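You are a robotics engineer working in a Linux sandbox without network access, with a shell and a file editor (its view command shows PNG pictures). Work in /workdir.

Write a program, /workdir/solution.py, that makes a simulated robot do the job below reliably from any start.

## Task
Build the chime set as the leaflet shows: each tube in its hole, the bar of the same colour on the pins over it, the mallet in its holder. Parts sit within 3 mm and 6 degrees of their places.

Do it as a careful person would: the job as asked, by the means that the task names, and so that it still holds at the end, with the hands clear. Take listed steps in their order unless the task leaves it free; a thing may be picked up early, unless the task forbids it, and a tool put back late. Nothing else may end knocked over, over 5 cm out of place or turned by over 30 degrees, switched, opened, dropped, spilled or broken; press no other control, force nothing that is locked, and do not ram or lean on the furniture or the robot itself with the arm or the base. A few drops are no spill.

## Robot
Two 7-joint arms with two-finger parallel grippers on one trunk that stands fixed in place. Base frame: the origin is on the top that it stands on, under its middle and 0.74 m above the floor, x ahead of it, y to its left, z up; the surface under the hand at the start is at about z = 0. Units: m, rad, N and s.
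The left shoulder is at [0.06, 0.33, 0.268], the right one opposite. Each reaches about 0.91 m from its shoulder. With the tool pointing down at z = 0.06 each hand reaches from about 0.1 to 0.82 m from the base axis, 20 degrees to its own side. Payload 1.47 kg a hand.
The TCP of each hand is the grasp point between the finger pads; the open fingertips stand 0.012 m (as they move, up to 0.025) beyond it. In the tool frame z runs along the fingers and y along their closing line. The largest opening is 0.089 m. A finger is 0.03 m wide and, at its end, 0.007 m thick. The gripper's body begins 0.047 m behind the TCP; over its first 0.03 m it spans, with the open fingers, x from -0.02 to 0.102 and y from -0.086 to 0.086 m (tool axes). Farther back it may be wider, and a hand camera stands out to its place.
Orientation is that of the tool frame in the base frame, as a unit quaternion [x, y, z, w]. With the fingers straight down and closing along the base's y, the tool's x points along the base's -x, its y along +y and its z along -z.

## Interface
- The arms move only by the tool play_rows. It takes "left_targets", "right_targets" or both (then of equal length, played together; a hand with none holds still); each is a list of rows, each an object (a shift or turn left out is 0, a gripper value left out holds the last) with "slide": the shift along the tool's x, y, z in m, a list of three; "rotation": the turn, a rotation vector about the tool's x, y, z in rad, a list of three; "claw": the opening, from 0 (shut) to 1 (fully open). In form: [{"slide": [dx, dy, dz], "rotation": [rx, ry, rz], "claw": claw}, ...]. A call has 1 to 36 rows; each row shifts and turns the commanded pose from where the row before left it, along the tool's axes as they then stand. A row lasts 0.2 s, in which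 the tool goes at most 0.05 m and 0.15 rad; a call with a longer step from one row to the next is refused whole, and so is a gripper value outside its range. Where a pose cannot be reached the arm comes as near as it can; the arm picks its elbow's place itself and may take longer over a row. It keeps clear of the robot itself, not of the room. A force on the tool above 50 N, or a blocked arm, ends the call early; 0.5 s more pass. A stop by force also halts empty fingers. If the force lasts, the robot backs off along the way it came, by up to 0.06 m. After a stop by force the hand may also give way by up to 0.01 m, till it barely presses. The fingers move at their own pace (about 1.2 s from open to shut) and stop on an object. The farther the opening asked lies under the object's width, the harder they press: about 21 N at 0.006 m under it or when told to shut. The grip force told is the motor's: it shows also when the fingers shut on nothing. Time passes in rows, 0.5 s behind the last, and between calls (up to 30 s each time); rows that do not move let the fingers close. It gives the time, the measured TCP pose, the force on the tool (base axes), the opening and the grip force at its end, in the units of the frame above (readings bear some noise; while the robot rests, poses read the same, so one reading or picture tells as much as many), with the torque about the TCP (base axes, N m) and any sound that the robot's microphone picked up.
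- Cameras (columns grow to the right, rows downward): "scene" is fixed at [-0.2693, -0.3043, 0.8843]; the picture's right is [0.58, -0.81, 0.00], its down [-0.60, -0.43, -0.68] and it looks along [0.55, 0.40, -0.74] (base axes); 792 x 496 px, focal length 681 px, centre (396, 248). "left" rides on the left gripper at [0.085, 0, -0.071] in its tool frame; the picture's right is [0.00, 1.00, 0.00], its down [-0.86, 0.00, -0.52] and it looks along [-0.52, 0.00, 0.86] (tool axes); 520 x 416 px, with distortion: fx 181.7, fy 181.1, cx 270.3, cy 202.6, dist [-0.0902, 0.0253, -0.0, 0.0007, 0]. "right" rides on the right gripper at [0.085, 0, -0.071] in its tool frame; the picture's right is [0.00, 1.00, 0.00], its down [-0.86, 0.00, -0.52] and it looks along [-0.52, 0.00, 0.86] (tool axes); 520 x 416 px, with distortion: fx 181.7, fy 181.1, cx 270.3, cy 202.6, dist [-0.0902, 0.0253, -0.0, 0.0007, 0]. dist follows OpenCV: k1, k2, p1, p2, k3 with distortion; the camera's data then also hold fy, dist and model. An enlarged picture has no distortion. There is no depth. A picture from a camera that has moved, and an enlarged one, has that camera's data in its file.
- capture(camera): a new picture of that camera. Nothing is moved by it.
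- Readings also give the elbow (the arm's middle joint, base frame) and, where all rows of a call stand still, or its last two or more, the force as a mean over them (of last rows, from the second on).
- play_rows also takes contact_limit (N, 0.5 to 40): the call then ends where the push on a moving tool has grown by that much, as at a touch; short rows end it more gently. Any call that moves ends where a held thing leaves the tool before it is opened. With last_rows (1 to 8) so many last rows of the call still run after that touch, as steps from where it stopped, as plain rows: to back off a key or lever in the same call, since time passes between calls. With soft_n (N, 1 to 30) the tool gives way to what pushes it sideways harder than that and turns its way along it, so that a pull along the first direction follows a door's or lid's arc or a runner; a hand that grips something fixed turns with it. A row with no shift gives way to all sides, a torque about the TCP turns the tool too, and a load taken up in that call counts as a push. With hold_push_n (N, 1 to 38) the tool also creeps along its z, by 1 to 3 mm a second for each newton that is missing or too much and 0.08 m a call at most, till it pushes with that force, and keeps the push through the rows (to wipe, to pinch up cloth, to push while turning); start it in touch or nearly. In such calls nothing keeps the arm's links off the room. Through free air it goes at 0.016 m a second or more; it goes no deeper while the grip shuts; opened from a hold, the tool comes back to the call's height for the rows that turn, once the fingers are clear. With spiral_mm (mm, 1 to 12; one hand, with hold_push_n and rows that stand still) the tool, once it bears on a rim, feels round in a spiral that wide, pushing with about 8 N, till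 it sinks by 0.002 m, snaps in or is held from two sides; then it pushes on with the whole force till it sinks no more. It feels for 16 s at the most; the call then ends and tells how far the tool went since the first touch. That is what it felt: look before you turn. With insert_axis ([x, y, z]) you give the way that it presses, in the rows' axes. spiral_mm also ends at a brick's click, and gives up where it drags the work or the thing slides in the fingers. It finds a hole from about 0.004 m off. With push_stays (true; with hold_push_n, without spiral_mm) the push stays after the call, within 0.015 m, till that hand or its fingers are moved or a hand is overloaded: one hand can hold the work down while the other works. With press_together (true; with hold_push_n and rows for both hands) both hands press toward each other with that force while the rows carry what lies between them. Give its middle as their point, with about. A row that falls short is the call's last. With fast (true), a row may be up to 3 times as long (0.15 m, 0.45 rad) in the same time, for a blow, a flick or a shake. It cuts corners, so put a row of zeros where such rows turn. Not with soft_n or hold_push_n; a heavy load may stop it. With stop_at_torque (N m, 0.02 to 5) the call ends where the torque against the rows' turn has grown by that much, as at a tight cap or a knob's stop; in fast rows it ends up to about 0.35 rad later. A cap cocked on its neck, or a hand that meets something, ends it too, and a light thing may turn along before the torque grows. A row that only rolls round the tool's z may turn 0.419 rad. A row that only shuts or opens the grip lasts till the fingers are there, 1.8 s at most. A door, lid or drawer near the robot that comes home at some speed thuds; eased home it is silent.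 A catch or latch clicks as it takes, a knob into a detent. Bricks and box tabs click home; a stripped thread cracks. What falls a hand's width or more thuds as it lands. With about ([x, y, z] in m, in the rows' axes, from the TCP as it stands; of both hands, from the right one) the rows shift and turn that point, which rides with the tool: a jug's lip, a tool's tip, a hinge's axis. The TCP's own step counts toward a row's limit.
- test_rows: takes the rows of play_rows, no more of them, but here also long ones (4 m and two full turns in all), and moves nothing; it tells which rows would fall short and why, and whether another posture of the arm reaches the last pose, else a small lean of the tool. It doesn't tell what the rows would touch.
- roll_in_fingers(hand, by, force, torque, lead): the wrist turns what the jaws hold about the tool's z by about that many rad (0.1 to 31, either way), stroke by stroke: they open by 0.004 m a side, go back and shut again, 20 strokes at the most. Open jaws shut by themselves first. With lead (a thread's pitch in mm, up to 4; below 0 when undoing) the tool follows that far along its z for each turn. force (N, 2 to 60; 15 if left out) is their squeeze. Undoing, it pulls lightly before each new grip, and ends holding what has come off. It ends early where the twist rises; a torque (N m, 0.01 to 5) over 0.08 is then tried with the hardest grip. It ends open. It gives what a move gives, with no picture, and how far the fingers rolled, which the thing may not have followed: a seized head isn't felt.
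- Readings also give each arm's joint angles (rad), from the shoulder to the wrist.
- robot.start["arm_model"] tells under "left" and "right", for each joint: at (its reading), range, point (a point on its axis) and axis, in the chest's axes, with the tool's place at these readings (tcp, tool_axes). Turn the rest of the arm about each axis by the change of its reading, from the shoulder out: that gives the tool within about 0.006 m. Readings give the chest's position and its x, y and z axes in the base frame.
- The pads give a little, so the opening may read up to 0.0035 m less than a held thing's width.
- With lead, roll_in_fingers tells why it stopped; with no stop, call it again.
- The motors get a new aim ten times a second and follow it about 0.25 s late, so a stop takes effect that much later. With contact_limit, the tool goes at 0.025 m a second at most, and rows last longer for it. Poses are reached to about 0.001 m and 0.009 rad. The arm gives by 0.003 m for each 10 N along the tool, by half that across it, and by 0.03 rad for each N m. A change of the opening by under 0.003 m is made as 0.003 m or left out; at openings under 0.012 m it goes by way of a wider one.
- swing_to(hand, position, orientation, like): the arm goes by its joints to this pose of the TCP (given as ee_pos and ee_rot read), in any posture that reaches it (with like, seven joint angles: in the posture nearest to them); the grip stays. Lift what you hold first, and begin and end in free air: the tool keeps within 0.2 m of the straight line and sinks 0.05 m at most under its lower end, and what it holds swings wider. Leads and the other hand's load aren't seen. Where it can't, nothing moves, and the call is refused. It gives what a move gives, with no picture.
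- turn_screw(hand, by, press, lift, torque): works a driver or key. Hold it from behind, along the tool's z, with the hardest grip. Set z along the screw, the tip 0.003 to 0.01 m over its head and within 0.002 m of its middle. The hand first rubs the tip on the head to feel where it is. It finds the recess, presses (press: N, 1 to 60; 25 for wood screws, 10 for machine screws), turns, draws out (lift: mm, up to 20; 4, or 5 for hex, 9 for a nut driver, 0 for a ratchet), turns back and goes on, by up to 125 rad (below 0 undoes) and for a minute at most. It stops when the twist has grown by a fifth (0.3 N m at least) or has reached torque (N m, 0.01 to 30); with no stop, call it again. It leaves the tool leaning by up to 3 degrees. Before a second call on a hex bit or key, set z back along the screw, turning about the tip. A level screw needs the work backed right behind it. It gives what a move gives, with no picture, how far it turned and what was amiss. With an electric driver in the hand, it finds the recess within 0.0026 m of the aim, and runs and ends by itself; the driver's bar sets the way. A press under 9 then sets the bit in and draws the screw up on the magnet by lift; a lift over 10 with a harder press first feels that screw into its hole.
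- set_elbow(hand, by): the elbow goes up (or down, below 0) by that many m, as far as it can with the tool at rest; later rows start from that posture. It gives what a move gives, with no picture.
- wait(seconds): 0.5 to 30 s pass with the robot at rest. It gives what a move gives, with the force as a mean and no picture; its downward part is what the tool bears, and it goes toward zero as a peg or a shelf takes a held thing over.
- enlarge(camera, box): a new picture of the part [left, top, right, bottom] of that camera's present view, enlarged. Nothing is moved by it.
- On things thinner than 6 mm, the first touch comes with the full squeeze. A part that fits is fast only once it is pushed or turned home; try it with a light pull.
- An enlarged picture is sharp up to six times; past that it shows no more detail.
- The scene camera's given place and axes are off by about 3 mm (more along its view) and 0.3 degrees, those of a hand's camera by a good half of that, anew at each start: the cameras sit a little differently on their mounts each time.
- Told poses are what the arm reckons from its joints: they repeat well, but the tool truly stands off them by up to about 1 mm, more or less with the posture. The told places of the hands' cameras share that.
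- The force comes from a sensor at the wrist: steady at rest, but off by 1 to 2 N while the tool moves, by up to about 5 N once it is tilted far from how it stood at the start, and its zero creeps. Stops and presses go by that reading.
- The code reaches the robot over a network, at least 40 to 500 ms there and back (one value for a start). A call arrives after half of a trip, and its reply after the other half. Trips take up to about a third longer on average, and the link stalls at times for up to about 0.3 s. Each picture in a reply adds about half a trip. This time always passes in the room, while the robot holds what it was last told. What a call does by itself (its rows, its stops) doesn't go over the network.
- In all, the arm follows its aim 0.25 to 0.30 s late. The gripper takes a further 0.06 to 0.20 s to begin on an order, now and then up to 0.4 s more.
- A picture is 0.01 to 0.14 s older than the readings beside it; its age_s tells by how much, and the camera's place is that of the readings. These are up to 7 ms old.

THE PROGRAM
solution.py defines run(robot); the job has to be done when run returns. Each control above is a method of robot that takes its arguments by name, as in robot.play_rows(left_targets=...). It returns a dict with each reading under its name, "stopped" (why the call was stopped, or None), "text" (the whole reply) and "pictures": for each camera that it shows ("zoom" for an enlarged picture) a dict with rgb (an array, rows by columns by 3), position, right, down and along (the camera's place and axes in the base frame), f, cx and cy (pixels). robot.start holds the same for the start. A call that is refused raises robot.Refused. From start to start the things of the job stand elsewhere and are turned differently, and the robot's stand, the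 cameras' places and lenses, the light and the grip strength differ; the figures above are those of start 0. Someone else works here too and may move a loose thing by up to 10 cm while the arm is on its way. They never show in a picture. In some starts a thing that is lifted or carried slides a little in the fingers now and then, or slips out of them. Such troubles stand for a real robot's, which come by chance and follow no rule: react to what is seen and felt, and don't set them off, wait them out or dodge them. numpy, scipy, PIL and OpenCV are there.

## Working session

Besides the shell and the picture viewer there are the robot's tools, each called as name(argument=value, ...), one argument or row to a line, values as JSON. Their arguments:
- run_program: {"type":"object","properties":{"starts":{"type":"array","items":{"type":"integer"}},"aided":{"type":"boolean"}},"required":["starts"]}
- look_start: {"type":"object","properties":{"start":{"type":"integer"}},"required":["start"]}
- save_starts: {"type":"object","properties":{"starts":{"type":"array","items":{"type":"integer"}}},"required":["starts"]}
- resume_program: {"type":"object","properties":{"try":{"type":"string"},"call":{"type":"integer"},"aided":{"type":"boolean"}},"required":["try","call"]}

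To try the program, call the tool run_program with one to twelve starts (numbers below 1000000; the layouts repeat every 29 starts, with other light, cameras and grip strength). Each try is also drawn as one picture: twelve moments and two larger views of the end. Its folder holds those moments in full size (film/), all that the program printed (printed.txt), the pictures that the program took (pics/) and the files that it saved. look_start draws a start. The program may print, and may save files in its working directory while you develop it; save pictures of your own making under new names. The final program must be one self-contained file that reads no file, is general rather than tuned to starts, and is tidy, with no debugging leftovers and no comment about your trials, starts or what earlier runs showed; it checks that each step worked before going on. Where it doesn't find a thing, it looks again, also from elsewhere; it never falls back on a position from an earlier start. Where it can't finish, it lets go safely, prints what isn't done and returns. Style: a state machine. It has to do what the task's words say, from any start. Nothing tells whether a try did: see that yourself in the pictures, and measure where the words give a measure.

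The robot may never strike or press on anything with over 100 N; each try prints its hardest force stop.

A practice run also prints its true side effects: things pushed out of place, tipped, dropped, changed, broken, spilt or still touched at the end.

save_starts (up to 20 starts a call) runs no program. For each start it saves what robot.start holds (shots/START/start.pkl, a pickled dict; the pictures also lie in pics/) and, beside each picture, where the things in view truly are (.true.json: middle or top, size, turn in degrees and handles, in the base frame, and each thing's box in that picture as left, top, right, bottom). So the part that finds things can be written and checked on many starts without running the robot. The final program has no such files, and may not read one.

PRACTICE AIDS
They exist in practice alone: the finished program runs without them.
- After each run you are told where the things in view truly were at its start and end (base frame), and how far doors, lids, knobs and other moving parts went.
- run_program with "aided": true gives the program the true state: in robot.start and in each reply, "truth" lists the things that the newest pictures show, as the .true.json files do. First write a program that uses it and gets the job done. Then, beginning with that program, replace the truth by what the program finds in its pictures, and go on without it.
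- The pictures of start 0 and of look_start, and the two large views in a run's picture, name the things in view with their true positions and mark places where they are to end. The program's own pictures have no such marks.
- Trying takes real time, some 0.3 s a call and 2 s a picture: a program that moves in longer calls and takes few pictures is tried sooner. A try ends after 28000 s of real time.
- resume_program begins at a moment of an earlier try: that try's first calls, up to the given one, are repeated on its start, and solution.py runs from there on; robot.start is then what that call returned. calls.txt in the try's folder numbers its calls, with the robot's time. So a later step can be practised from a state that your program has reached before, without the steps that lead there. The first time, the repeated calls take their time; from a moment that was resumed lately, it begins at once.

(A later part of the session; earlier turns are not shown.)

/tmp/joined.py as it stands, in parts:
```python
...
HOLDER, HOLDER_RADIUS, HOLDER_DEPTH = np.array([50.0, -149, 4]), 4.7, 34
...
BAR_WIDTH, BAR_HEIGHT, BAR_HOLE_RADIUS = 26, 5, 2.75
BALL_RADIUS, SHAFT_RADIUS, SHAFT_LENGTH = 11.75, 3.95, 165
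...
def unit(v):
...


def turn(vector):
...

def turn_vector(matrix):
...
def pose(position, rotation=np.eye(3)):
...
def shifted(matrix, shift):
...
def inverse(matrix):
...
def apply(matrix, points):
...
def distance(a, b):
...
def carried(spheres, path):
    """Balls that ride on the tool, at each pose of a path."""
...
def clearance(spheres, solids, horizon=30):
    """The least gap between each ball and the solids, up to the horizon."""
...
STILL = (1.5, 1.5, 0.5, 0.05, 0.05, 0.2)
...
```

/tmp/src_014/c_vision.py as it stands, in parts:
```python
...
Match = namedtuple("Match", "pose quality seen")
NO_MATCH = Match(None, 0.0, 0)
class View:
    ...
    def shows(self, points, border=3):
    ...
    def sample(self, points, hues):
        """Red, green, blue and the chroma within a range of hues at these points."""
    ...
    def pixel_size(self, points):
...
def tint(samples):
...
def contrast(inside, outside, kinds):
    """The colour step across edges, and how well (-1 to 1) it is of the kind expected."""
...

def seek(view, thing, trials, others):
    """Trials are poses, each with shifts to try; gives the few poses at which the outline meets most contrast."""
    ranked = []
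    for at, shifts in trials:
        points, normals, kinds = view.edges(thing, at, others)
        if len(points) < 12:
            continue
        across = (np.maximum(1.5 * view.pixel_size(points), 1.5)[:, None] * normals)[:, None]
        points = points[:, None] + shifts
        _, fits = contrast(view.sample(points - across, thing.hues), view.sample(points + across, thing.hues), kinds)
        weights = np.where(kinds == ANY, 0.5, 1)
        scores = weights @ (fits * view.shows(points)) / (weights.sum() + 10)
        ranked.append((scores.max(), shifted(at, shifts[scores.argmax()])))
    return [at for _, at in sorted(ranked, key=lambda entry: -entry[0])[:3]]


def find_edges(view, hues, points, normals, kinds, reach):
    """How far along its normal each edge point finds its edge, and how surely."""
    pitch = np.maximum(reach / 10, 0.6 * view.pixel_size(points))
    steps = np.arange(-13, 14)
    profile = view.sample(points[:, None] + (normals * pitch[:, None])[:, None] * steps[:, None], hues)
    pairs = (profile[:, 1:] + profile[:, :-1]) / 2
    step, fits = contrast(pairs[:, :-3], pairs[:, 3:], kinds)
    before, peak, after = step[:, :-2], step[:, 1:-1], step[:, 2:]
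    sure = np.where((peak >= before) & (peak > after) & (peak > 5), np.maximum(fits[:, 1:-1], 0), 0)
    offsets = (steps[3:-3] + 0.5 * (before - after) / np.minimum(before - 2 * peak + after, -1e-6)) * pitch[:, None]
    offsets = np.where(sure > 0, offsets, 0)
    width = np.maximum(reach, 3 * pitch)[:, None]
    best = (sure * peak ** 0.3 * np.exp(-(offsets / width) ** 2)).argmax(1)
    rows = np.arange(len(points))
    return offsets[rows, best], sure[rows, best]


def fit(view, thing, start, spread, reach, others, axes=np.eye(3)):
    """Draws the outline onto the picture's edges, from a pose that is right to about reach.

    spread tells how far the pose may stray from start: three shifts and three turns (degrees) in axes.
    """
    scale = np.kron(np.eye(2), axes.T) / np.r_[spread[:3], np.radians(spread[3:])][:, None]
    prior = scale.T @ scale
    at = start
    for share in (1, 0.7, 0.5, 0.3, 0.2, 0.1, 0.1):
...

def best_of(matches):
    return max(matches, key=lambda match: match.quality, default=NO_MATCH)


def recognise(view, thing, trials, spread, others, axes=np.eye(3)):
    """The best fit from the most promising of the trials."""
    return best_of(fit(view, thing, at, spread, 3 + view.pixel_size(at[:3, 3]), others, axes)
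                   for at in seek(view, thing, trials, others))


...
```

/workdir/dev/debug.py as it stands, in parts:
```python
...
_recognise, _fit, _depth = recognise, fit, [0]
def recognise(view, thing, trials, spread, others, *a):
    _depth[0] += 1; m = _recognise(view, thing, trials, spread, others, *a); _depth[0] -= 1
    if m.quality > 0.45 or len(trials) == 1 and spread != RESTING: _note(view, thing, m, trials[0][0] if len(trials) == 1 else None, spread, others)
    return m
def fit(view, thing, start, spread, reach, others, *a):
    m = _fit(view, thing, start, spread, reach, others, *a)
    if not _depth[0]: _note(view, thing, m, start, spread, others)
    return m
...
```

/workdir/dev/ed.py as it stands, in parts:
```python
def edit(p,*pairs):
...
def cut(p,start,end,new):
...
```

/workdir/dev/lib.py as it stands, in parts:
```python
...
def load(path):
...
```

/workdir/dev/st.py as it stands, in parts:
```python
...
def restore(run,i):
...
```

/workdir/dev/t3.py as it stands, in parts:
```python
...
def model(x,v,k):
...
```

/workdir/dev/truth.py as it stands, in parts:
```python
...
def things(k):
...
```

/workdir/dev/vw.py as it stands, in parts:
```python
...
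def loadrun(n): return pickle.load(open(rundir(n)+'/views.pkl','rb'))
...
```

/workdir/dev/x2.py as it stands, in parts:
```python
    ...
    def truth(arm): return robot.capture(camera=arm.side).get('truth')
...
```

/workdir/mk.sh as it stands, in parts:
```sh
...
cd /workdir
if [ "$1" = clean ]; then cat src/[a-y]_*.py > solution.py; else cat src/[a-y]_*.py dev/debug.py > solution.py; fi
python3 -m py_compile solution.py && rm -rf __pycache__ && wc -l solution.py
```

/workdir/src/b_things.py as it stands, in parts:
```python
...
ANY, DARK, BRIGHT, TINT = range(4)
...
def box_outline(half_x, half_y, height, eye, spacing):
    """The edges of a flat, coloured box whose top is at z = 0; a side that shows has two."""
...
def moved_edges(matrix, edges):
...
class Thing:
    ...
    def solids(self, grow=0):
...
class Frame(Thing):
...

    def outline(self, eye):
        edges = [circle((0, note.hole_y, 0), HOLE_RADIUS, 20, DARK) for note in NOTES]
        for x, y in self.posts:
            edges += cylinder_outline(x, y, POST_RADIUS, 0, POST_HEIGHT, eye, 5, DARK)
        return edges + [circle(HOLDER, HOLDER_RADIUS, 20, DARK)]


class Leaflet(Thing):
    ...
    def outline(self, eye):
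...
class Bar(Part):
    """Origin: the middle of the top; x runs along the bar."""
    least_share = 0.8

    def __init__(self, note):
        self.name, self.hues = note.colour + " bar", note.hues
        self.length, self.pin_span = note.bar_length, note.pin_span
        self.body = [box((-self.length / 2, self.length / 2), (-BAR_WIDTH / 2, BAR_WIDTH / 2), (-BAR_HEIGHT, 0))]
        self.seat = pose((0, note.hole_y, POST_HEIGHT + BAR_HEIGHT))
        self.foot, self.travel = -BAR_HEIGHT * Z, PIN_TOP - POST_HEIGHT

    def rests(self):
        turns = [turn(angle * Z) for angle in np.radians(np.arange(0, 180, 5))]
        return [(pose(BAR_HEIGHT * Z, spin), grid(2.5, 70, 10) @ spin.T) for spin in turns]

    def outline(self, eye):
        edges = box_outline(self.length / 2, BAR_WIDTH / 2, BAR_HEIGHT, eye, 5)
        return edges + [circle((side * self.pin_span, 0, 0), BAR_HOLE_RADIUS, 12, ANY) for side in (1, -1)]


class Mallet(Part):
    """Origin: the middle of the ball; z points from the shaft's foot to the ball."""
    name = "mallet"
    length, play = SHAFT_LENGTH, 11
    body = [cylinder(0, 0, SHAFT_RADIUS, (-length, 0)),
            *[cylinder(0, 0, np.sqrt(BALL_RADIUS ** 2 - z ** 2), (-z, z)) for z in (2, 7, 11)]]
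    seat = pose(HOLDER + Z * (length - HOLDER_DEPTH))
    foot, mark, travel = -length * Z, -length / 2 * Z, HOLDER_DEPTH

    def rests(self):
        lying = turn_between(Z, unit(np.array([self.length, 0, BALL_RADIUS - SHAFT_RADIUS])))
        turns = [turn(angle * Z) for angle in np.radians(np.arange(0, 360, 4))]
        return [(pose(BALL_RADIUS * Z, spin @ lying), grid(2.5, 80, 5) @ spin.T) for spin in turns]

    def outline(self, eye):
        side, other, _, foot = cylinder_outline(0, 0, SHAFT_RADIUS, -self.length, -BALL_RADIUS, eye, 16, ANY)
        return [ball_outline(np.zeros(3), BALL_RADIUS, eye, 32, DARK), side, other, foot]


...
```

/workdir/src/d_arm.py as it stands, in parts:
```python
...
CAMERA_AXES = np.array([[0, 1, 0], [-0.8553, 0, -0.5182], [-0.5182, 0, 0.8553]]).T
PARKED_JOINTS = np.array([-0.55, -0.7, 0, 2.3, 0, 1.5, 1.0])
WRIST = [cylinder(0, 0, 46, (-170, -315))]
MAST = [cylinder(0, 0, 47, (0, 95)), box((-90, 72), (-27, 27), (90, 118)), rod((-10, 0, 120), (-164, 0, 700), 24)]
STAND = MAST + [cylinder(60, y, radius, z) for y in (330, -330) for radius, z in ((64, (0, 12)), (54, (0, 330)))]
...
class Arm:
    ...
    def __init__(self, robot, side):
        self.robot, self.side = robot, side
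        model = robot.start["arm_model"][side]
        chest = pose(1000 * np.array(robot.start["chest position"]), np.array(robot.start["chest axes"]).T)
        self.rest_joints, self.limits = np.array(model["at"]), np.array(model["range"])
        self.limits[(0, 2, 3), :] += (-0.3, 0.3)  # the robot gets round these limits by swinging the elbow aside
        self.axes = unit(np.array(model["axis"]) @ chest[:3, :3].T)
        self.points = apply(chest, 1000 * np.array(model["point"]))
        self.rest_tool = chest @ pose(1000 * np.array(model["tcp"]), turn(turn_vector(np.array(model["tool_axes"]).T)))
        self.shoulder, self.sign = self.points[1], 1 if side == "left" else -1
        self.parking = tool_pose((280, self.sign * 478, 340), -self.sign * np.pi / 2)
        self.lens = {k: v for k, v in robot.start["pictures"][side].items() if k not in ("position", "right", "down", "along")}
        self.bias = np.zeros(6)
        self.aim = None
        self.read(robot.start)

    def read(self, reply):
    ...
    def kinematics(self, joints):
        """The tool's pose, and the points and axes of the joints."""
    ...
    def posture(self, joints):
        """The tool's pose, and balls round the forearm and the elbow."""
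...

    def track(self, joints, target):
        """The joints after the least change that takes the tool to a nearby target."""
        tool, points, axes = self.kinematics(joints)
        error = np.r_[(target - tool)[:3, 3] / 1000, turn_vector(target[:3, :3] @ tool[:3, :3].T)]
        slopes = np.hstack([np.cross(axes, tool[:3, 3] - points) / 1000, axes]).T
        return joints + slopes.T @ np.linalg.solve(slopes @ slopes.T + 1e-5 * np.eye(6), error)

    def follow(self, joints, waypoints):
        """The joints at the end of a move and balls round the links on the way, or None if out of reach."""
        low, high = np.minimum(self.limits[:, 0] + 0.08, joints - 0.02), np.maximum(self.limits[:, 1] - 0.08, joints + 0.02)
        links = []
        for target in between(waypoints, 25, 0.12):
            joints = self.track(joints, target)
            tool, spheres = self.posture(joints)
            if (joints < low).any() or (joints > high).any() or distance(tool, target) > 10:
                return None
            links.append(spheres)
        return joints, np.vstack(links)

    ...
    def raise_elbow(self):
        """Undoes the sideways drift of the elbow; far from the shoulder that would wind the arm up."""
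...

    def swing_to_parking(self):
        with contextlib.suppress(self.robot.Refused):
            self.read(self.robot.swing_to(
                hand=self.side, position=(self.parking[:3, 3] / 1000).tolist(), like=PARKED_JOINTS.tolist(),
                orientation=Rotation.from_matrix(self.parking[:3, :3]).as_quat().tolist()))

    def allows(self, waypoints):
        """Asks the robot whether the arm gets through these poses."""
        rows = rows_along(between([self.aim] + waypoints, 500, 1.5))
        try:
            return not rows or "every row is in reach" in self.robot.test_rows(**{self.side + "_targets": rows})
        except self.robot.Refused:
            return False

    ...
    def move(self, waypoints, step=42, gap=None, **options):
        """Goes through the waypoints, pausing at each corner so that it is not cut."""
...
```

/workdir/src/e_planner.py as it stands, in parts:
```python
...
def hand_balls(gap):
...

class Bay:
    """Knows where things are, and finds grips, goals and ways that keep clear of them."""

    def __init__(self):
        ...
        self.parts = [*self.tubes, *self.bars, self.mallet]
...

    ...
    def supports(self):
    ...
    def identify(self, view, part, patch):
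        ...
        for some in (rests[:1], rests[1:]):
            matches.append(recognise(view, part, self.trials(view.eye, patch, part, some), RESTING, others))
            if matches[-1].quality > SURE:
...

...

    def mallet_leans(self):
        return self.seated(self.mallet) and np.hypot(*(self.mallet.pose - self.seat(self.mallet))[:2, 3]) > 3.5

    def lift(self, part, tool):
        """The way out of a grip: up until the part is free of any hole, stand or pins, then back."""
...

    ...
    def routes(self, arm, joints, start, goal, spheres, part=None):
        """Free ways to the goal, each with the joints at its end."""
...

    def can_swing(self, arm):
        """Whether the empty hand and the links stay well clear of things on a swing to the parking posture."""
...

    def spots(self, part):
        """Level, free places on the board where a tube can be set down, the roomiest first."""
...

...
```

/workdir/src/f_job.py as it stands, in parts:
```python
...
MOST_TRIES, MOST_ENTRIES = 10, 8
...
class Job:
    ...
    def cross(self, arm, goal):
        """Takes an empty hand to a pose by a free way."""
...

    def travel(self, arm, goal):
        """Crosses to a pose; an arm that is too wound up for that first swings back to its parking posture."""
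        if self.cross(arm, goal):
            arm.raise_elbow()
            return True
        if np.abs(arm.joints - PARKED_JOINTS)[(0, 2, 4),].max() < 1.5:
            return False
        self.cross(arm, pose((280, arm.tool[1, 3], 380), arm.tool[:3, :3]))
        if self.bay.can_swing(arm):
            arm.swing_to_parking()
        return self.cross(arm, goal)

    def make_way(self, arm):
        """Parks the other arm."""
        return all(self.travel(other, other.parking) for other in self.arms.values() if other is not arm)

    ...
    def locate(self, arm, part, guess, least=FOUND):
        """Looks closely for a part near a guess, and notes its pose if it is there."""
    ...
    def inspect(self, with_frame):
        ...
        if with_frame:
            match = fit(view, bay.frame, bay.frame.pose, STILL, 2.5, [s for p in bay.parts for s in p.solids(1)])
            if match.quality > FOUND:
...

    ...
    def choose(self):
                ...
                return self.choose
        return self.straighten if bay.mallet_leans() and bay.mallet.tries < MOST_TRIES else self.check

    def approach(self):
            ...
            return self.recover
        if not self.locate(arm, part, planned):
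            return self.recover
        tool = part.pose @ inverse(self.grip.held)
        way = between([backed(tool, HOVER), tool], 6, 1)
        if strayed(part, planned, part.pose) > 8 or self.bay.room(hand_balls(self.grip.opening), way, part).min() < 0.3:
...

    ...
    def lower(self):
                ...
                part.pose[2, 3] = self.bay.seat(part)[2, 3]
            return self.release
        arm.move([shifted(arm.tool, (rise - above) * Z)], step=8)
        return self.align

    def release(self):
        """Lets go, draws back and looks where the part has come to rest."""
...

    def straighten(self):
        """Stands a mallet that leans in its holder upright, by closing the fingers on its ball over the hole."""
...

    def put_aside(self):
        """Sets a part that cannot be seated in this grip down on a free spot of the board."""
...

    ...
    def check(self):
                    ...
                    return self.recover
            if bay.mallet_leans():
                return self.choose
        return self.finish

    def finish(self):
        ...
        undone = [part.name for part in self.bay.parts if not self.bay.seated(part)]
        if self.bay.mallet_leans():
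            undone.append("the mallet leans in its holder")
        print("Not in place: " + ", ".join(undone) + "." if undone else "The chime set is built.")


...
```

```bash
cd /workdir; cat > /tmp/a.py <<'EOF'
import sys; sys.path.insert(0,'/workdir/dev')
from st import *
import truth,re
for d in sorted(glob.glob('runs/01[346]_start*')):
    V,S=pickle.load(open(d+'/views.pkl','rb')); k=int(d.split('start')[1])%29
    b=1000*np.array(truth.things(k)['chime frame']['centre']); c=np.array([b[0],b[1]+11.3,0])
    B=S[0]['poses']['bench']; F=[f[1] for o in V for f in o['fits'] if f[0]=='frame' and f[4]==STILL and f[2]>.6]
    H=np.array([apply(f,HOLDER)[:2] for f in F])-c[:2]-HOLDER[:2]
    print(d[5:],'bench',(B[:3,3]-c)[:2],'holder by bench',apply(B,HOLDER)[:2]-c[:2]-HOLDER[:2],'mean',H.mean(0),'first5',H[:5].mean(0),'last',H[-1])
EOF
python3 /tmp/a.py
```

```text
013_start1 bench [-0.09 -1.96] holder by bench [ 0.51 -1.76] mean [ 0.13 -1.23] first5 [ 0.58 -1.72] last [-0.26 -1.88]
013_start3 bench [0.24 0.81] holder by bench [0.48 0.89] mean [0.8  0.56] first5 [0.48 0.89] last [0.28 0.69]
013_start4 bench [-0.72  0.08] holder by bench [-0.72  0.08] mean [-0.36  0.05] first5 [-0.57  0.09] last [-0.91 -0.01]
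013_start5 bench [-0.28 -0.49] holder by bench [ 0.03 -0.39] mean [-0.26 -0.42] first5 [ 0.18 -0.34] last [-0.31 -0.7 ]
014_start0 bench [-0.14  0.91] holder by bench [-0.4   0.83] mean [0.07 0.58] first5 [-0.28  0.61] last [0.11 0.97]
014_start11 bench [-0.73 -1.22] holder by bench [-0.16 -1.03] mean [-0.69 -1.17] first5 [ 0.08 -1.35] last [-1.28 -1.1 ]
014_start13 bench [-0.03 -1.82] holder by bench [ 0.09 -1.78] mean [ 0.54 -2.2 ] first5 [ 0.19 -2.12] last [ 0.26 -1.88]
014_start15 bench [-2.37 -0.97] holder by bench [-2.65 -1.06] mean [-2.35 -1.11] first5 [-2.45 -1.15] last [-1.85 -0.91]
014_start2 bench [-1.29 -0.24] holder by bench [-1.77 -0.4 ] mean [-1.4  -0.26] first5 [-1.51 -0.36] last [-3.3  -0.99]
014_start6 bench [ 0.4  -1.96] holder by bench [ 0.04 -2.09] mean [-0.07 -1.35] first5 [-0.2  -1.81] last [ 0.01 -1.98]
014_start7 bench [0.41 0.85] holder by bench [0.3  0.81] mean [0.13 0.73] first5 [0.22 0.78] last [-0.04  0.85]
014_start9 bench [-0.95  2.06] holder by bench [-0.14  2.33] mean [0.01 1.48] first5 [0.12 2.29] last [-0.65  1.73]
016_start16 bench [-0.62  0.36] holder by bench [-0.95  0.25] mean [-0.72  0.3 ] first5 [-1.09  0.24] last [-0.53  0.28]
016_start19 bench [2.35 0.86] holder by bench [2.22 0.81] mean [1.4  0.73] first5 [2.14 1.12] last [2.01 0.41]
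016_start21 bench [-1.02  0.04] holder by bench [-1.46 -0.11] mean [-1.5  -0.06] first5 [-1.5  -0.06] last [-1.16  0.01]
016_start23 bench [-1.26  0.48] holder by bench [-1.53  0.39] mean [-1.52  0.08] first5 [-1.57  0.39] last [-1.26 -0.05]
016_start24 bench [0.97 0.24] holder by bench [0.46 0.07] mean [0.52 0.6 ] first5 [0.4  0.58] last [1.01 0.72]
016_start25 bench [-1.74  0.72] holder by bench [-2.13  0.59] mean [-1.39  0.4 ] first5 [-1.91  0.52] last [-1.7   0.41]
016_start27 bench [ 0.78 -0.14] holder by bench [1.41 0.07] mean [ 1.26 -0.41] first5 [1.59 0.16] last [ 1.2  -0.39]
016_start28 bench [ 1.64 -0.64] holder by bench [ 1.48 -0.69] mean [ 1.67 -0.66] first5 [ 1.67 -0.66] last [ 1.8  -0.66]
```

```bash
cd /workdir; cat > /tmp/e2.py <<'EOF'
import sys; sys.path.insert(0,'/workdir/dev')
from ed import *
edit('src/b_things.py',("length, play = SHAFT_LENGTH, 11","length, play = SHAFT_LENGTH, 5.2"))
cut('src/d_arm.py','    def track(self','    def follow(','''    def track(self, joints, target):
        """The joints after the least change that takes the tool to a nearby target."""
        for _ in range(6):
            tool, points, axes = self.kinematics(joints)
            error = np.r_[(target - tool)[:3, 3] / 1000, turn_vector(target[:3, :3] @ tool[:3, :3].T)]
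            slopes = np.hstack([np.cross(axes, tool[:3, 3] - points) / 1000, axes]).T
            change = slopes.T @ np.linalg.solve(slopes @ slopes.T + 1e-4 * np.eye(6), error)
            size = np.abs(change).max()
            joints = joints + change / max(size / 0.17, 1)
            if size < 0.17:
                break
        return joints

''')
edit('src/d_arm.py',
("swinging the elbow aside\n","swinging the elbow aside\n        self.limits[5, 0] = -0.05  # past this the wrist flips over\n"),)
cut('src/d_arm.py','    def swing_to_parking(','    def allows(','''    def swing(self, postures):
        """Goes by the joints through these postures; False if the robot refuses one."""
        for joints in postures:
            tool = self.kinematics(joints)[0]
            try:
                reply = self.robot.swing_to(hand=self.side, position=(tool[:3, 3] / 1000).tolist(), like=joints.tolist(),
                                            orientation=Rotation.from_matrix(tool[:3, :3]).as_quat().tolist())
            except self.robot.Refused:
                return False
            if self.read(reply) or np.abs(self.joints - joints).max() > 0.3:
                return False
        return True

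''')
cut('src/e_planner.py','    def can_swing(','    def spots(','''    def unwinding(self, arm):
        """Postures by which an arm can swing back to its parking posture: two random trees grow till they meet."""
        obstacles, hand = self.solids() + self.supports() + MAST, hand_balls(round(arm.gap))

        def gaps(postures):
            tools, links = zip(*map(arm.posture, postures))
            in_bay = (np.abs(np.array(tools)[:, :3, 3] - (320, 0, 330)) < (220, 600, 330)).all(1)
            return in_bay * np.minimum(clearance(np.array(links), obstacles).min(1),
                                       clearance(carried(hand, tools), obstacles + STAND).min(1))

        def grown(tree, target):
            branch = min(tree, key=lambda branch: np.abs(branch[-1] - target).sum())
            line = np.linspace(branch[-1], target, int(np.abs(branch[-1] - target).max() / 0.05) + 2)[:50]
            line = line[np.cumprod(gaps(line) > margin) > 0]
            tree.append(branch + list(line[::-10][::-1][len(line) % 10 == 1:]))
            return tree[-1][-1]

        margin = min(25, gaps([arm.joints])[0] - 1)
        trees, aim = ([[arm.joints]], [[PARKED_JOINTS]]), PARKED_JOINTS
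        for k in range(400):
            reached = grown(trees[k % 2], aim)
            if np.allclose(reached, grown(trees[1 - k % 2], reached)):
                return trees[0][-1][1:] + trees[1][-1][-2::-1]
            aim = np.random.uniform(*np.sort([arm.joints, PARKED_JOINTS], 0) + [[-0.8], [0.8]]).clip(*arm.range.T)
        return []

''')
edit('src/d_arm.py',
('''        self.rest_joints, self.limits = np.array(model["at"]), np.array(model["range"])
''','''        self.rest_joints, self.limits = np.array(model["at"]), np.array(model["range"])
        self.range = self.limits + (0.1, -0.1)
'''))
cut('src/e_planner.py','    def mallet_leans(','    def lift(','')
cut('src/f_job.py','    def straighten(','    def put_aside(','')
cut('src/f_job.py','    def travel(','    def make_way(','''    def travel(self, arm, goal):
        """Crosses to a pose; an arm that is too wound up for that first swings back to its parking posture."""
        if not self.cross(arm, goal):
            return self.unwind(arm) and self.cross(arm, goal)
        arm.raise_elbow()
        return True

    def unwind(self, arm):
        if np.abs(arm.joints - PARKED_JOINTS).max() < 0.3:
            return False
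        any(self.cross(arm, shifted(arm.tool, rise * Z)) for rise in (150, 100, 50) if arm.tool[2, 3] + rise < 400)
        return any(arm.swing(self.bay.unwinding(arm)) and distance(arm.tool, arm.parking) < 60 for _ in range(4))

''')
edit('src/f_job.py',
("        return self.straighten if bay.mallet_leans() and bay.mallet.tries < MOST_TRIES else self.check\n","        return self.check\n"),
('''            if bay.mallet_leans():
                return self.choose
''',''),
('''        if self.bay.mallet_leans():
            undone.append("the mallet leans in its holder")
''',''),
('''            return self.release
        arm.move([shifted(arm.tool, (rise''','''            return self.nestle if part is self.bay.mallet else self.release
        arm.move([shifted(arm.tool, (rise'''),
('''    def release(self):''','''    def nestle(self):
        """Leans the mallet on one side of its hole with its foot on that same side, where it stays nearly upright."""
        arm, side = self.arm, self.bay.frame.pose[:3, :3] @ unit(Y - X)
        ball = (arm.aim @ self.grip.held)[:3, 3]
        place = self.part.pose[:3, 3] * (1, 1, 0) + 2.8 * side + (ball[2] + 0.5) * Z
        arm.move([pose(place, turn(0.017 * np.cross(side, Z))) @ pose(-ball) @ arm.aim], step=1)
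        return self.release

    def release(self):'''),
('''        if not self.locate(arm, part, planned):
            return self.recover
''','''        if not self.locate(arm, part, planned):
            part.snags += (self.grip.tool,)
            return self.recover
'''),
)
EOF
python3 /tmp/e2.py; cat > /tmp/a.py <<'EOF'
import sys; sys.path.insert(0,'/workdir/dev')
from st import *
for run,idx in (('16.21',6),('16.28',7),('16.28',9),('14.15',-1)):
    bay,arms,V,S=restore(run,idx); a=arms['right']; print(run,len(S),a.tool[:3,3],a.joints)
    print(' route', next(bay.routes(a,a.joints,a.tool,a.parking,hand_balls(38)),None) is not None)
    for rise in (150,100,50):
        r=next(bay.routes(a,a.joints,a.tool,shifted(a.tool,rise*Z),hand_balls(38)),None)
        if r: a.joints=r[1]; a.tool=r[0][-1]; print(' rose',rise); break
    for _ in range(3):
        t=time.time(); p=bay.unwinding(a); print(' ',len(p),f'{time.time()-t:.1f}s',[a.kinematics(q)[0][:3,3].round().astype(int).tolist() for q in p][:12])
print(a.kinematics(PARKED_JOINTS)[0])
EOF
python3 /tmp/a.py
```

```text
16.21 18 [ 247.8 -257.5  100.2] [ 1.27 -0.15 -1.63  2.7   0.5   1.33  0.38]
 route True
 rose 150
  4 0.0s [[268, -294, 257], [298, -391, 293], [300, -478, 350], [300, -478, 350]]
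  4 0.0s [[268, -294, 257], [298, -391, 293], [300, -478, 350], [300, -478, 350]]
  4 0.0s [[268, -294, 257], [298, -391, 293], [300, -478, 350], [300, -478, 350]]
16.28 24 [ 249.7 -120.8   88.2] [ 1.85 -1.86 -1.41  2.94  1.6  -1.02 -3.06]
 route False
  25 2.8s [[255, -111, 98], [236, -1, 201], [111, 42, 329], [270, 6, 281], [400, -110, 240], [403, -122, 386], [329, -112, 475], [250, -83, 470], [240, -77, 460], [319, -186, 469], [343, -313, 476], [311, -435, 480]]
  33 6.4s [[252, -119, 89], [256, -114, 99], [244, -30, 237], [191, -17, 394], [105, -79, 525], [115, -36, 472], [140, -5, 411], [175, 10, 355], [217, 11, 308], [262, -1, 275], [418, -114, 370], [300, -64, 552]]
  33 3.6s [[258, -111, 116], [260, -105, 125], [240, -62, 161], [212, -25, 207], [178, 0, 258], [142, 12, 311], [106, 9, 365], [159, 40, 360], [210, 74, 342], [221, 77, 299], [230, 35, 244], [280, 7, 253]]
16.28 24 [250.7 -76.9 130.5] [ 2.94 -0.34 -1.8   2.23  2.69 -0.88 -2.77]
 route False
  36 4.6s [[369, -63, 143], [367, -30, 167], [344, 47, 224], [283, 127, 290], [180, 193, 358], [193, 195, 361], [314, 181, 398], [414, 113, 433], [352, 154, 440], [121, 199, 457], [112, 145, 647], [205, 179, 413]]
  23 2.0s [[369, -63, 143], [373, -48, 149], [384, -40, 158], [347, 2, 162], [112, 135, 177], [266, 154, 257], [387, 103, 345], [111, 209, 483], [205, 184, 481], [401, 48, 465], [277, 99, 488], [107, 88, 489]]
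  27 7.6s [[369, -63, 143], [336, 38, 217], [251, 132, 384], [111, 142, 568], [246, 128, 562], [312, 67, 482], [318, -47, 347], [342, -72, 352], [366, -10, 329], [355, 118, 307], [305, 57, 282], [297, -89, 293]]
14.15 13 [332.7 -11.9 291. ] [ 1.63 -0.27 -0.68  2.07 -0.18  1.28  1.02]
 route True
 rose 150
  8 0.1s [[370, -70, 432], [372, -84, 422], [337, -213, 414], [252, -297, 400], [163, -314, 369], [305, -422, 363], [327, -450, 363], [301, -478, 350]]
  12 0.2s [[259, -19, 416], [109, -94, 353], [138, -99, 354], [229, -139, 356], [301, -216, 358], [339, -321, 360], [299, -303, 314], [129, -242, 201], [292, -346, 304], [324, -387, 343], [327, -450, 363], [301, -478, 350]]
  10 0.5s [[370, -70, 432], [291, -26, 455], [110, 1, 496], [103, -11, 512], [120, -57, 440], [106, -119, 353], [244, -195, 409], [289, -312, 470], [327, -450, 363], [301, -478, 350]]
[[   0.02   -1.      0.04  300.62]
 [  -1.     -0.02   -0.02 -477.67]
 [   0.02   -0.03   -1.    350.13]
 [   0.      0.      0.      1.  ]]
```

```bash
cd /workdir; cat > /tmp/e3.py <<'EOF'
import sys; sys.path.insert(0,'/workdir/dev')
from ed import *
cut('src/e_planner.py','    def unwinding(','    def spots(','''    def free_swing(self, arm, start, end):
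        """How far an arm gets from one posture straight toward another while it stays well clear of things."""
        line = swing_line(start, end, 0.05)
        tools, links = map(np.array, zip(*map(arm.posture, [arm.joints, *line])))
        obstacles = self.solids() + self.supports()
        gaps = np.minimum(clearance(links, obstacles + MAST).min(1),
                          clearance(carried(hand_balls(round(arm.gap)), tools), obstacles + STAND).min(1))
        margins = np.minimum(gaps[0] - 1 + 15 * np.abs(line - arm.joints).max(1), 25)
        free = (gaps[1:] > margins) & (np.abs(tools[1:, :3, 3] - (320, 0, 320)) < (220, 600, 300)).all(1)
        return [start, *line[free.cumprod() > 0]][-1]

    def unwinding(self, arm):
        """Postures by which an arm can swing back to its parking posture: two random trees grow till they meet."""
        trees, aim = ([[arm.joints]], [[PARKED_JOINTS]]), PARKED_JOINTS
        for k in range(400):
            for tree in trees[::(-1) ** k]:
                branch = min(tree, key=lambda branch: np.abs(branch[-1] - aim).sum())
                aim = self.free_swing(arm, branch[-1], aim)
                tree.append(branch + [aim])
            if np.allclose(trees[0][-1][-1], trees[1][-1][-1]):
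                break
            low, high = np.sort([arm.joints, PARKED_JOINTS], 0)
            aim = np.random.uniform(low - 0.8, high + 0.8).clip(*arm.range.T)
        else:
            return []
        (start, *rest), postures = trees[0][-1] + trees[1][-1][-2::-1], []
        while rest:
            far = next(k for k in reversed(range(len(rest)))
                       if k == 0 or np.allclose(self.free_swing(arm, start, rest[k]), rest[k]))
            postures += list(swing_line(start, rest[far], 0.5))
            start, *rest = rest[far:]
        return postures

''')
edit('src/e_planner.py',('class Bay:','''def swing_line(start, end, step):
    return np.linspace(start, end, int(np.abs(end - start).max() / step) + 2)[1:]


class Bay:'''))
edit('src/d_arm.py',("[-0.55, -0.7, 0, 2.3, 0, 1.5, 1.0]","[-0.57, -0.75, 0, 2.34, 0, 1.55, 1.0]"))
EOF
python3 /tmp/e3.py; python3 /tmp/a.py; head -5 runs/016_start28/calls.txt; grep -n -B2 -A3 " 283\.\| 282\." runs/016_start28/calls.txt | cut -c1-150 | head -20
```

```text
16.21 18 [ 247.8 -257.5  100.2] [ 1.27 -0.15 -1.63  2.7   0.5   1.33  0.38]
 route True
 rose 150
  3 0.0s [[277, -329, 268], [286, -404, 300], [278, -470, 342]]
  3 0.0s [[277, -329, 268], [286, -404, 300], [278, -470, 342]]
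  3 0.0s [[277, -329, 268], [286, -404, 300], [278, -470, 342]]
16.28 24 [ 249.7 -120.8   88.2] [ 1.85 -1.86 -1.41  2.94  1.6  -1.02 -3.06]
 route False
  25 2.9s [[255, -93, 126], [244, -58, 165], [236, -32, 210], [233, -14, 260], [237, -7, 313], [247, -9, 365], [264, -21, 414], [287, -42, 458], [315, -71, 494], [347, -106, 520], [380, -146, 536], [356, -229, 576]]
  16 5.2s [[244, -49, 181], [193, 1, 282], [101, 16, 372], [240, -47, 352], [335, -207, 374], [290, -395, 427], [111, -480, 471], [219, -488, 519], [314, -496, 542], [395, -503, 522], [457, -497, 444], [410, -534, 477]]
  15 2.0s [[247, -54, 187], [222, -18, 303], [173, -19, 419], [107, -56, 516], [178, -98, 542], [225, -157, 561], [246, -222, 572], [245, -282, 576], [225, -333, 573], [194, -370, 563], [156, -391, 548], [117, -398, 528]]
16.28 24 [250.7 -76.9 130.5] [ 2.94 -0.34 -1.8   2.23  2.69 -0.88 -2.77]
 route False
  17 0.5s [[235, -37, 139], [217, 6, 162], [197, 46, 200], [177, 81, 254], [157, 103, 324], [138, 109, 408], [120, 94, 499], [102, 55, 592], [177, 89, 588], [238, 77, 541], [271, 20, 461], [259, -75, 377]]
  14 2.5s [[308, 51, 171], [332, 163, 287], [311, 219, 452], [244, 201, 620], [321, 114, 617], [361, 21, 612], [368, -63, 598], [280, -27, 589], [203, -2, 544], [144, 4, 478], [105, -14, 407], [255, -121, 369]]
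  22 7.9s [[323, -11, 136], [357, 82, 193], [345, 159, 295], [295, 188, 417], [227, 164, 521], [176, 79, 594], [129, -14, 599], [102, -106, 561], [192, -91, 478], [289, -142, 387], [343, -248, 295], [327, -372, 210]]
14.15 13 [332.7 -11.9 291. ] [ 1.63 -0.27 -0.68  2.07 -0.18  1.28  1.02]
 route True
 rose 150
  9 0.5s [[328, -85, 366], [302, -160, 300], [252, -231, 245], [181, -288, 206], [253, -375, 194], [282, -492, 236], [253, -592, 304], [277, -532, 324], [278, -470, 343]]
  5 0.5s [[292, -144, 439], [207, -240, 438], [105, -283, 419], [224, -331, 375], [278, -470, 343]]
  7 0.2s [[325, -121, 464], [278, -207, 480], [213, -255, 473], [160, -268, 437], [133, -269, 383], [222, -356, 386], [278, -470, 343]]
[[   0.     -1.      0.    278.09]
 [  -1.     -0.     -0.   -469.93]
 [   0.     -0.     -1.    342.57]
 [   0.      0.      0.      1.  ]]
1 1.4 s play_rows
2 2.8 s play_rows
3 3.0 s test_rows
4 4.1 s play_rows
5 4.5 s capture
177-177 278.7 s play_rows
178-178 281.6 s play_rows
179:179 282.9 s set_elbow
180:180 283.2 s enlarge
181-181 303.6 s test_rows
182-182 307.5 s play_rows
183-183 307.8 s enlarge
```

```bash
cd /workdir; cat > /tmp/e4.py <<'EOF'
import sys; sys.path.insert(0,'/workdir/dev')
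from ed import *
cut('src/c_vision.py','def seek(','def find_edges(','''def outline_scores(view, thing, at, shifts, others):
    """For each shift of a pose, how much contrast the thing's outline meets in the picture."""
    points, normals, kinds = view.edges(thing, at, others)
    if len(points) < 12:
        return np.zeros(len(shifts))
    across = (np.maximum(1.5 * view.pixel_size(points), 1.5)[:, None] * normals)[:, None]
    points = points[:, None] + shifts
    _, fits = contrast(view.sample(points - across, thing.hues), view.sample(points + across, thing.hues), kinds)
    weights = np.where(kinds == ANY, 0.5, 1)
    return weights @ (fits * view.shows(points)) / (weights.sum() + 10)


def seek(views, thing, trials, others):
    """Trials are poses, each with shifts to try; gives the few poses at which the outline meets most contrast."""
    ranked = []
    for at, shifts in trials:
        scores = sum(outline_scores(view, thing, at, shifts, others) for view in views)
        ranked.append((scores.max(), shifted(at, shifts[scores.argmax()])))
    return [at for score, at in sorted(ranked, key=lambda entry: -entry[0])[:3] if score > 0]


''')
cut('src/c_vision.py','def fit(','def best_of(','''def sightings(view, thing, at, others, reach):
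    """For each edge point in a picture: place, normal, kind, offset to its edge, sureness, noise and tint inside."""
    points, normals, kinds = view.edges(thing, at, others)
    if len(points) < 12:
        return None
    size = view.pixel_size(points)
    inside = view.sample((points - normals * np.maximum(2 * size, 1.5)[:, None])[None], thing.hues)[0]
    return (points, normals, kinds, *find_edges(view, thing.hues, points, normals, kinds, reach),
            0.1 + 0.5 * size, tint(inside))


def fit(views, thing, start, spread, reach, others, axes=np.eye(3)):
    """Draws the outline onto the pictures' edges, from a pose that is right to about reach.

    spread tells how far the pose may stray from start: three shifts and three turns (degrees) in axes.
    """
    scale = np.kron(np.eye(2), axes.T) / np.r_[spread[:3], np.radians(spread[3:])][:, None]
    prior = scale.T @ scale
    at = start
    for share in (1, 0.7, 0.5, 0.3, 0.2, 0.1, 0.1):
        seen = [sightings(view, thing, at, others, max(share * reach, 0.8)) for view in views]
        if not any(seen):
            return NO_MATCH
        points, normals, kinds, offsets, sure, noise, tints = map(np.concatenate, zip(*filter(None, seen)))
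        slopes = np.hstack([normals, np.cross(points - at[:3, 3], normals)])
        stray = np.r_[at[:3, 3] - start[:3, 3], turn_vector(at[:3, :3] @ start[:3, :3].T)]
        change = np.zeros(6)
        for softness in (0.5, 0.25, 0.12, 0.06, 0.03):
            misses = (offsets - slopes @ change) / (noise + softness * share * reach)
            weights = sure / (1 + misses ** 2) ** 1.5 / (2 * noise) ** 2
            change = np.linalg.solve(slopes.T @ (weights[:, None] * slopes) + prior,
                                     slopes.T @ (weights * offsets) - prior @ stray)
        at = pose(at[:3, 3] + change[:3], turn(change[3:]) @ at[:3, :3])
    agree = np.minimum(2 * sure, 1) * (np.abs(offsets - slopes @ change) < 2.5 * noise)
    weights = np.where(kinds == ANY, 0.5, 1)
    whole = np.vstack(thing.outline(apply(inverse(at), views[0].eye)))
    least = thing.least_share * (whole[:, 9] != ANY).sum() * (1 + len(views)) / 2
    coloured = min((tints[kinds == TINT] > 0.06).mean() / 0.3, 1) if TINT in kinds else 1
    return Match(at, (0.5 + coloured / 2) * (weights @ agree) / (max(weights.sum(), least) + 3), len(points))


''')
edit('src/c_vision.py',
('''def recognise(view, thing''','''def recognise(views, thing'''),
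('''fit(view, thing, at, spread, 3 + view.pixel_size(at[:3, 3]), others, axes)
                   for at in seek(view, thing''','''fit(views, thing, at, spread, 3 + views[0].pixel_size(at[:3, 3]), others, axes)
                   for at in seek(views, thing'''))
edit('src/e_planner.py',("recognise(view, part","recognise([view], part"))
edit('src/f_job.py',("recognise(view, ","recognise([view], "),("fit(view, ","fit([view], "))
edit('src/b_things.py',('''    def outline(self, eye):
        edges = box_outline(''','''    def outline(self, eye):
        if eye[2] < -BAR_HEIGHT / 2:
            return [moved_edges(self.over, edges) for edges in self.outline(apply(self.over, eye))]
        edges = box_outline('''),
('''    least_share = 0.8

''','''    least_share = 0.8
    over = pose(-BAR_HEIGHT * Z, np.diag([1.0, -1, -1]))

'''))
edit('dev/debug.py',("def recognise(view, thing, trials, spread, others, *a):\n    _depth[0] += 1; m = _recognise(view, thing","def recognise(views, thing, trials, spread, others, *a):\n    view = views[0]; _depth[0] += 1; m = _recognise(views, thing"),
("def fit(view, thing, start, spread, reach, others, *a):\n    m = _fit(view, thing","def fit(views, thing, start, spread, reach, others, *a):\n    view = views[0]; m = _fit(views, thing"))
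EOF
python3 /tmp/e4.py; ./mk.sh; cat > /tmp/a.py <<'EOF'
import sys; sys.path.insert(0,'/workdir/dev')
from st import *
import truth
for k in range(8):
    V,R=loadrun(f'15.{k}')
    for i,r in enumerate(R):
        print(k,i,r['name'],r['near'].round(),len(r['views']),[V[a]['tool'][:3,3].round().tolist() for a,b in r['views']][:1], [ (t['name'],t['centre'],t['size'],t['yaw'],t['tilt']) for t in r['truths'][0] if 'bar' in t['name']][:1] if i==0 and r['truths'] else '')
    if k==1: break
EOF
python3 /tmp/a.py; cat dev/truth.py
```

```text
1607 solution.py
0 0 green bar [284. 414. 155.] 4 [[275.0, 414.0, 300.0]] [('chime bar', [0.285, 0.457, 0.025], [0.026, 0.158, 0.005], -90.0, 0)]
0 1 red bar [285. 258. 155.] 4 [[275.0, 258.0, 301.0]] 
0 2 blue bar [285. 333. 153.] 4 [[275.0, 334.0, 300.0]] 
0 3 yellow bar [284. 189. 154.] 4 [[275.0, 188.0, 300.0]] 
0 4 red tube [252. 134. 218.] 4 [[275.0, 134.0, 300.0]] 
0 5 orange tube [335.  39. 210.] 4 [[275.0, 39.0, 300.0]] 
0 6 yellow tube [281.  32. 201.] 4 [[275.0, 32.0, 300.0]] 
0 7 mallet [336. -29. 280.] 4 [[274.0, -30.0, 300.0]] 
1 0 green bar [235. 125. 154.] 4 [[226.0, 126.0, 300.0]] [('chime bar', [0.235, 0.407, 0.025], [0.026, 0.158, 0.005], -90.0, 0)]
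1 1 red bar [234. 226. 155.] 4 [[226.0, 227.0, 299.0]] 
1 2 blue bar [236. 382. 155.] 4 [[223.0, 382.0, 300.0]] 
1 3 yellow bar [375. 431.  75.] 4 [[228.0, 432.0, 302.0]] 
1 4 red tube [212. 111. 219.] 4 [[226.0, 111.0, 300.0]] 
1 5 orange tube [254.  87. 210.] 4 [[226.0, 87.0, 300.0]] 
1 6 mallet [286. -82. 280.] 4 [[226.0, -83.0, 300.0]] 
import json, numpy as np, glob
LEN={0.075:'red',0.066:'orange',0.058:'yellow',0.048:'green',0.042:'blue'}
BLEN={0.158:'red',0.149:'orange',0.141:'yellow',0.129:'green',0.122:'blue'}
def things(k):
    out={}
    for cam in ('scene','left','right'):
        for t in json.load(open(f'/workdir/shots/{k}/pics/000_{cam}.true.json'))['things']:
            n=t['name']
            if n=='resonator tube': n='tube '+LEN[min(LEN,key=lambda l:abs(l-t['size'][2]))]
            if n=='chime bar': n='bar '+BLEN[min(BLEN,key=lambda l:abs(l-t['size'][1]))]
            out[n]=t
    return out
if __name__=='__main__':
    for k in range(29):
        T=things(k); b=T['chime work board']['centre']
        s=f"{k:2d} B({b[0]:.3f},{b[1]:.2f}) L({T['chime set leaflet']['centre'][0]-b[0]:.3f},{T['chime set leaflet']['centre'][1]-b[1]:+.3f}) "
        for c in LEN.values():
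            t=T.get('tube '+c)
            if not t: s+=f' {c[0]}:?'; continue
            s+=f" {c[0]}({t['centre'][0]:.3f},{t['centre'][1]:+.3f}"+(f" LY{t['yaw']:.0f} z{t['centre'][2]:.3f}" if t['tilt']>20 else '')+')'
        print(s)
```

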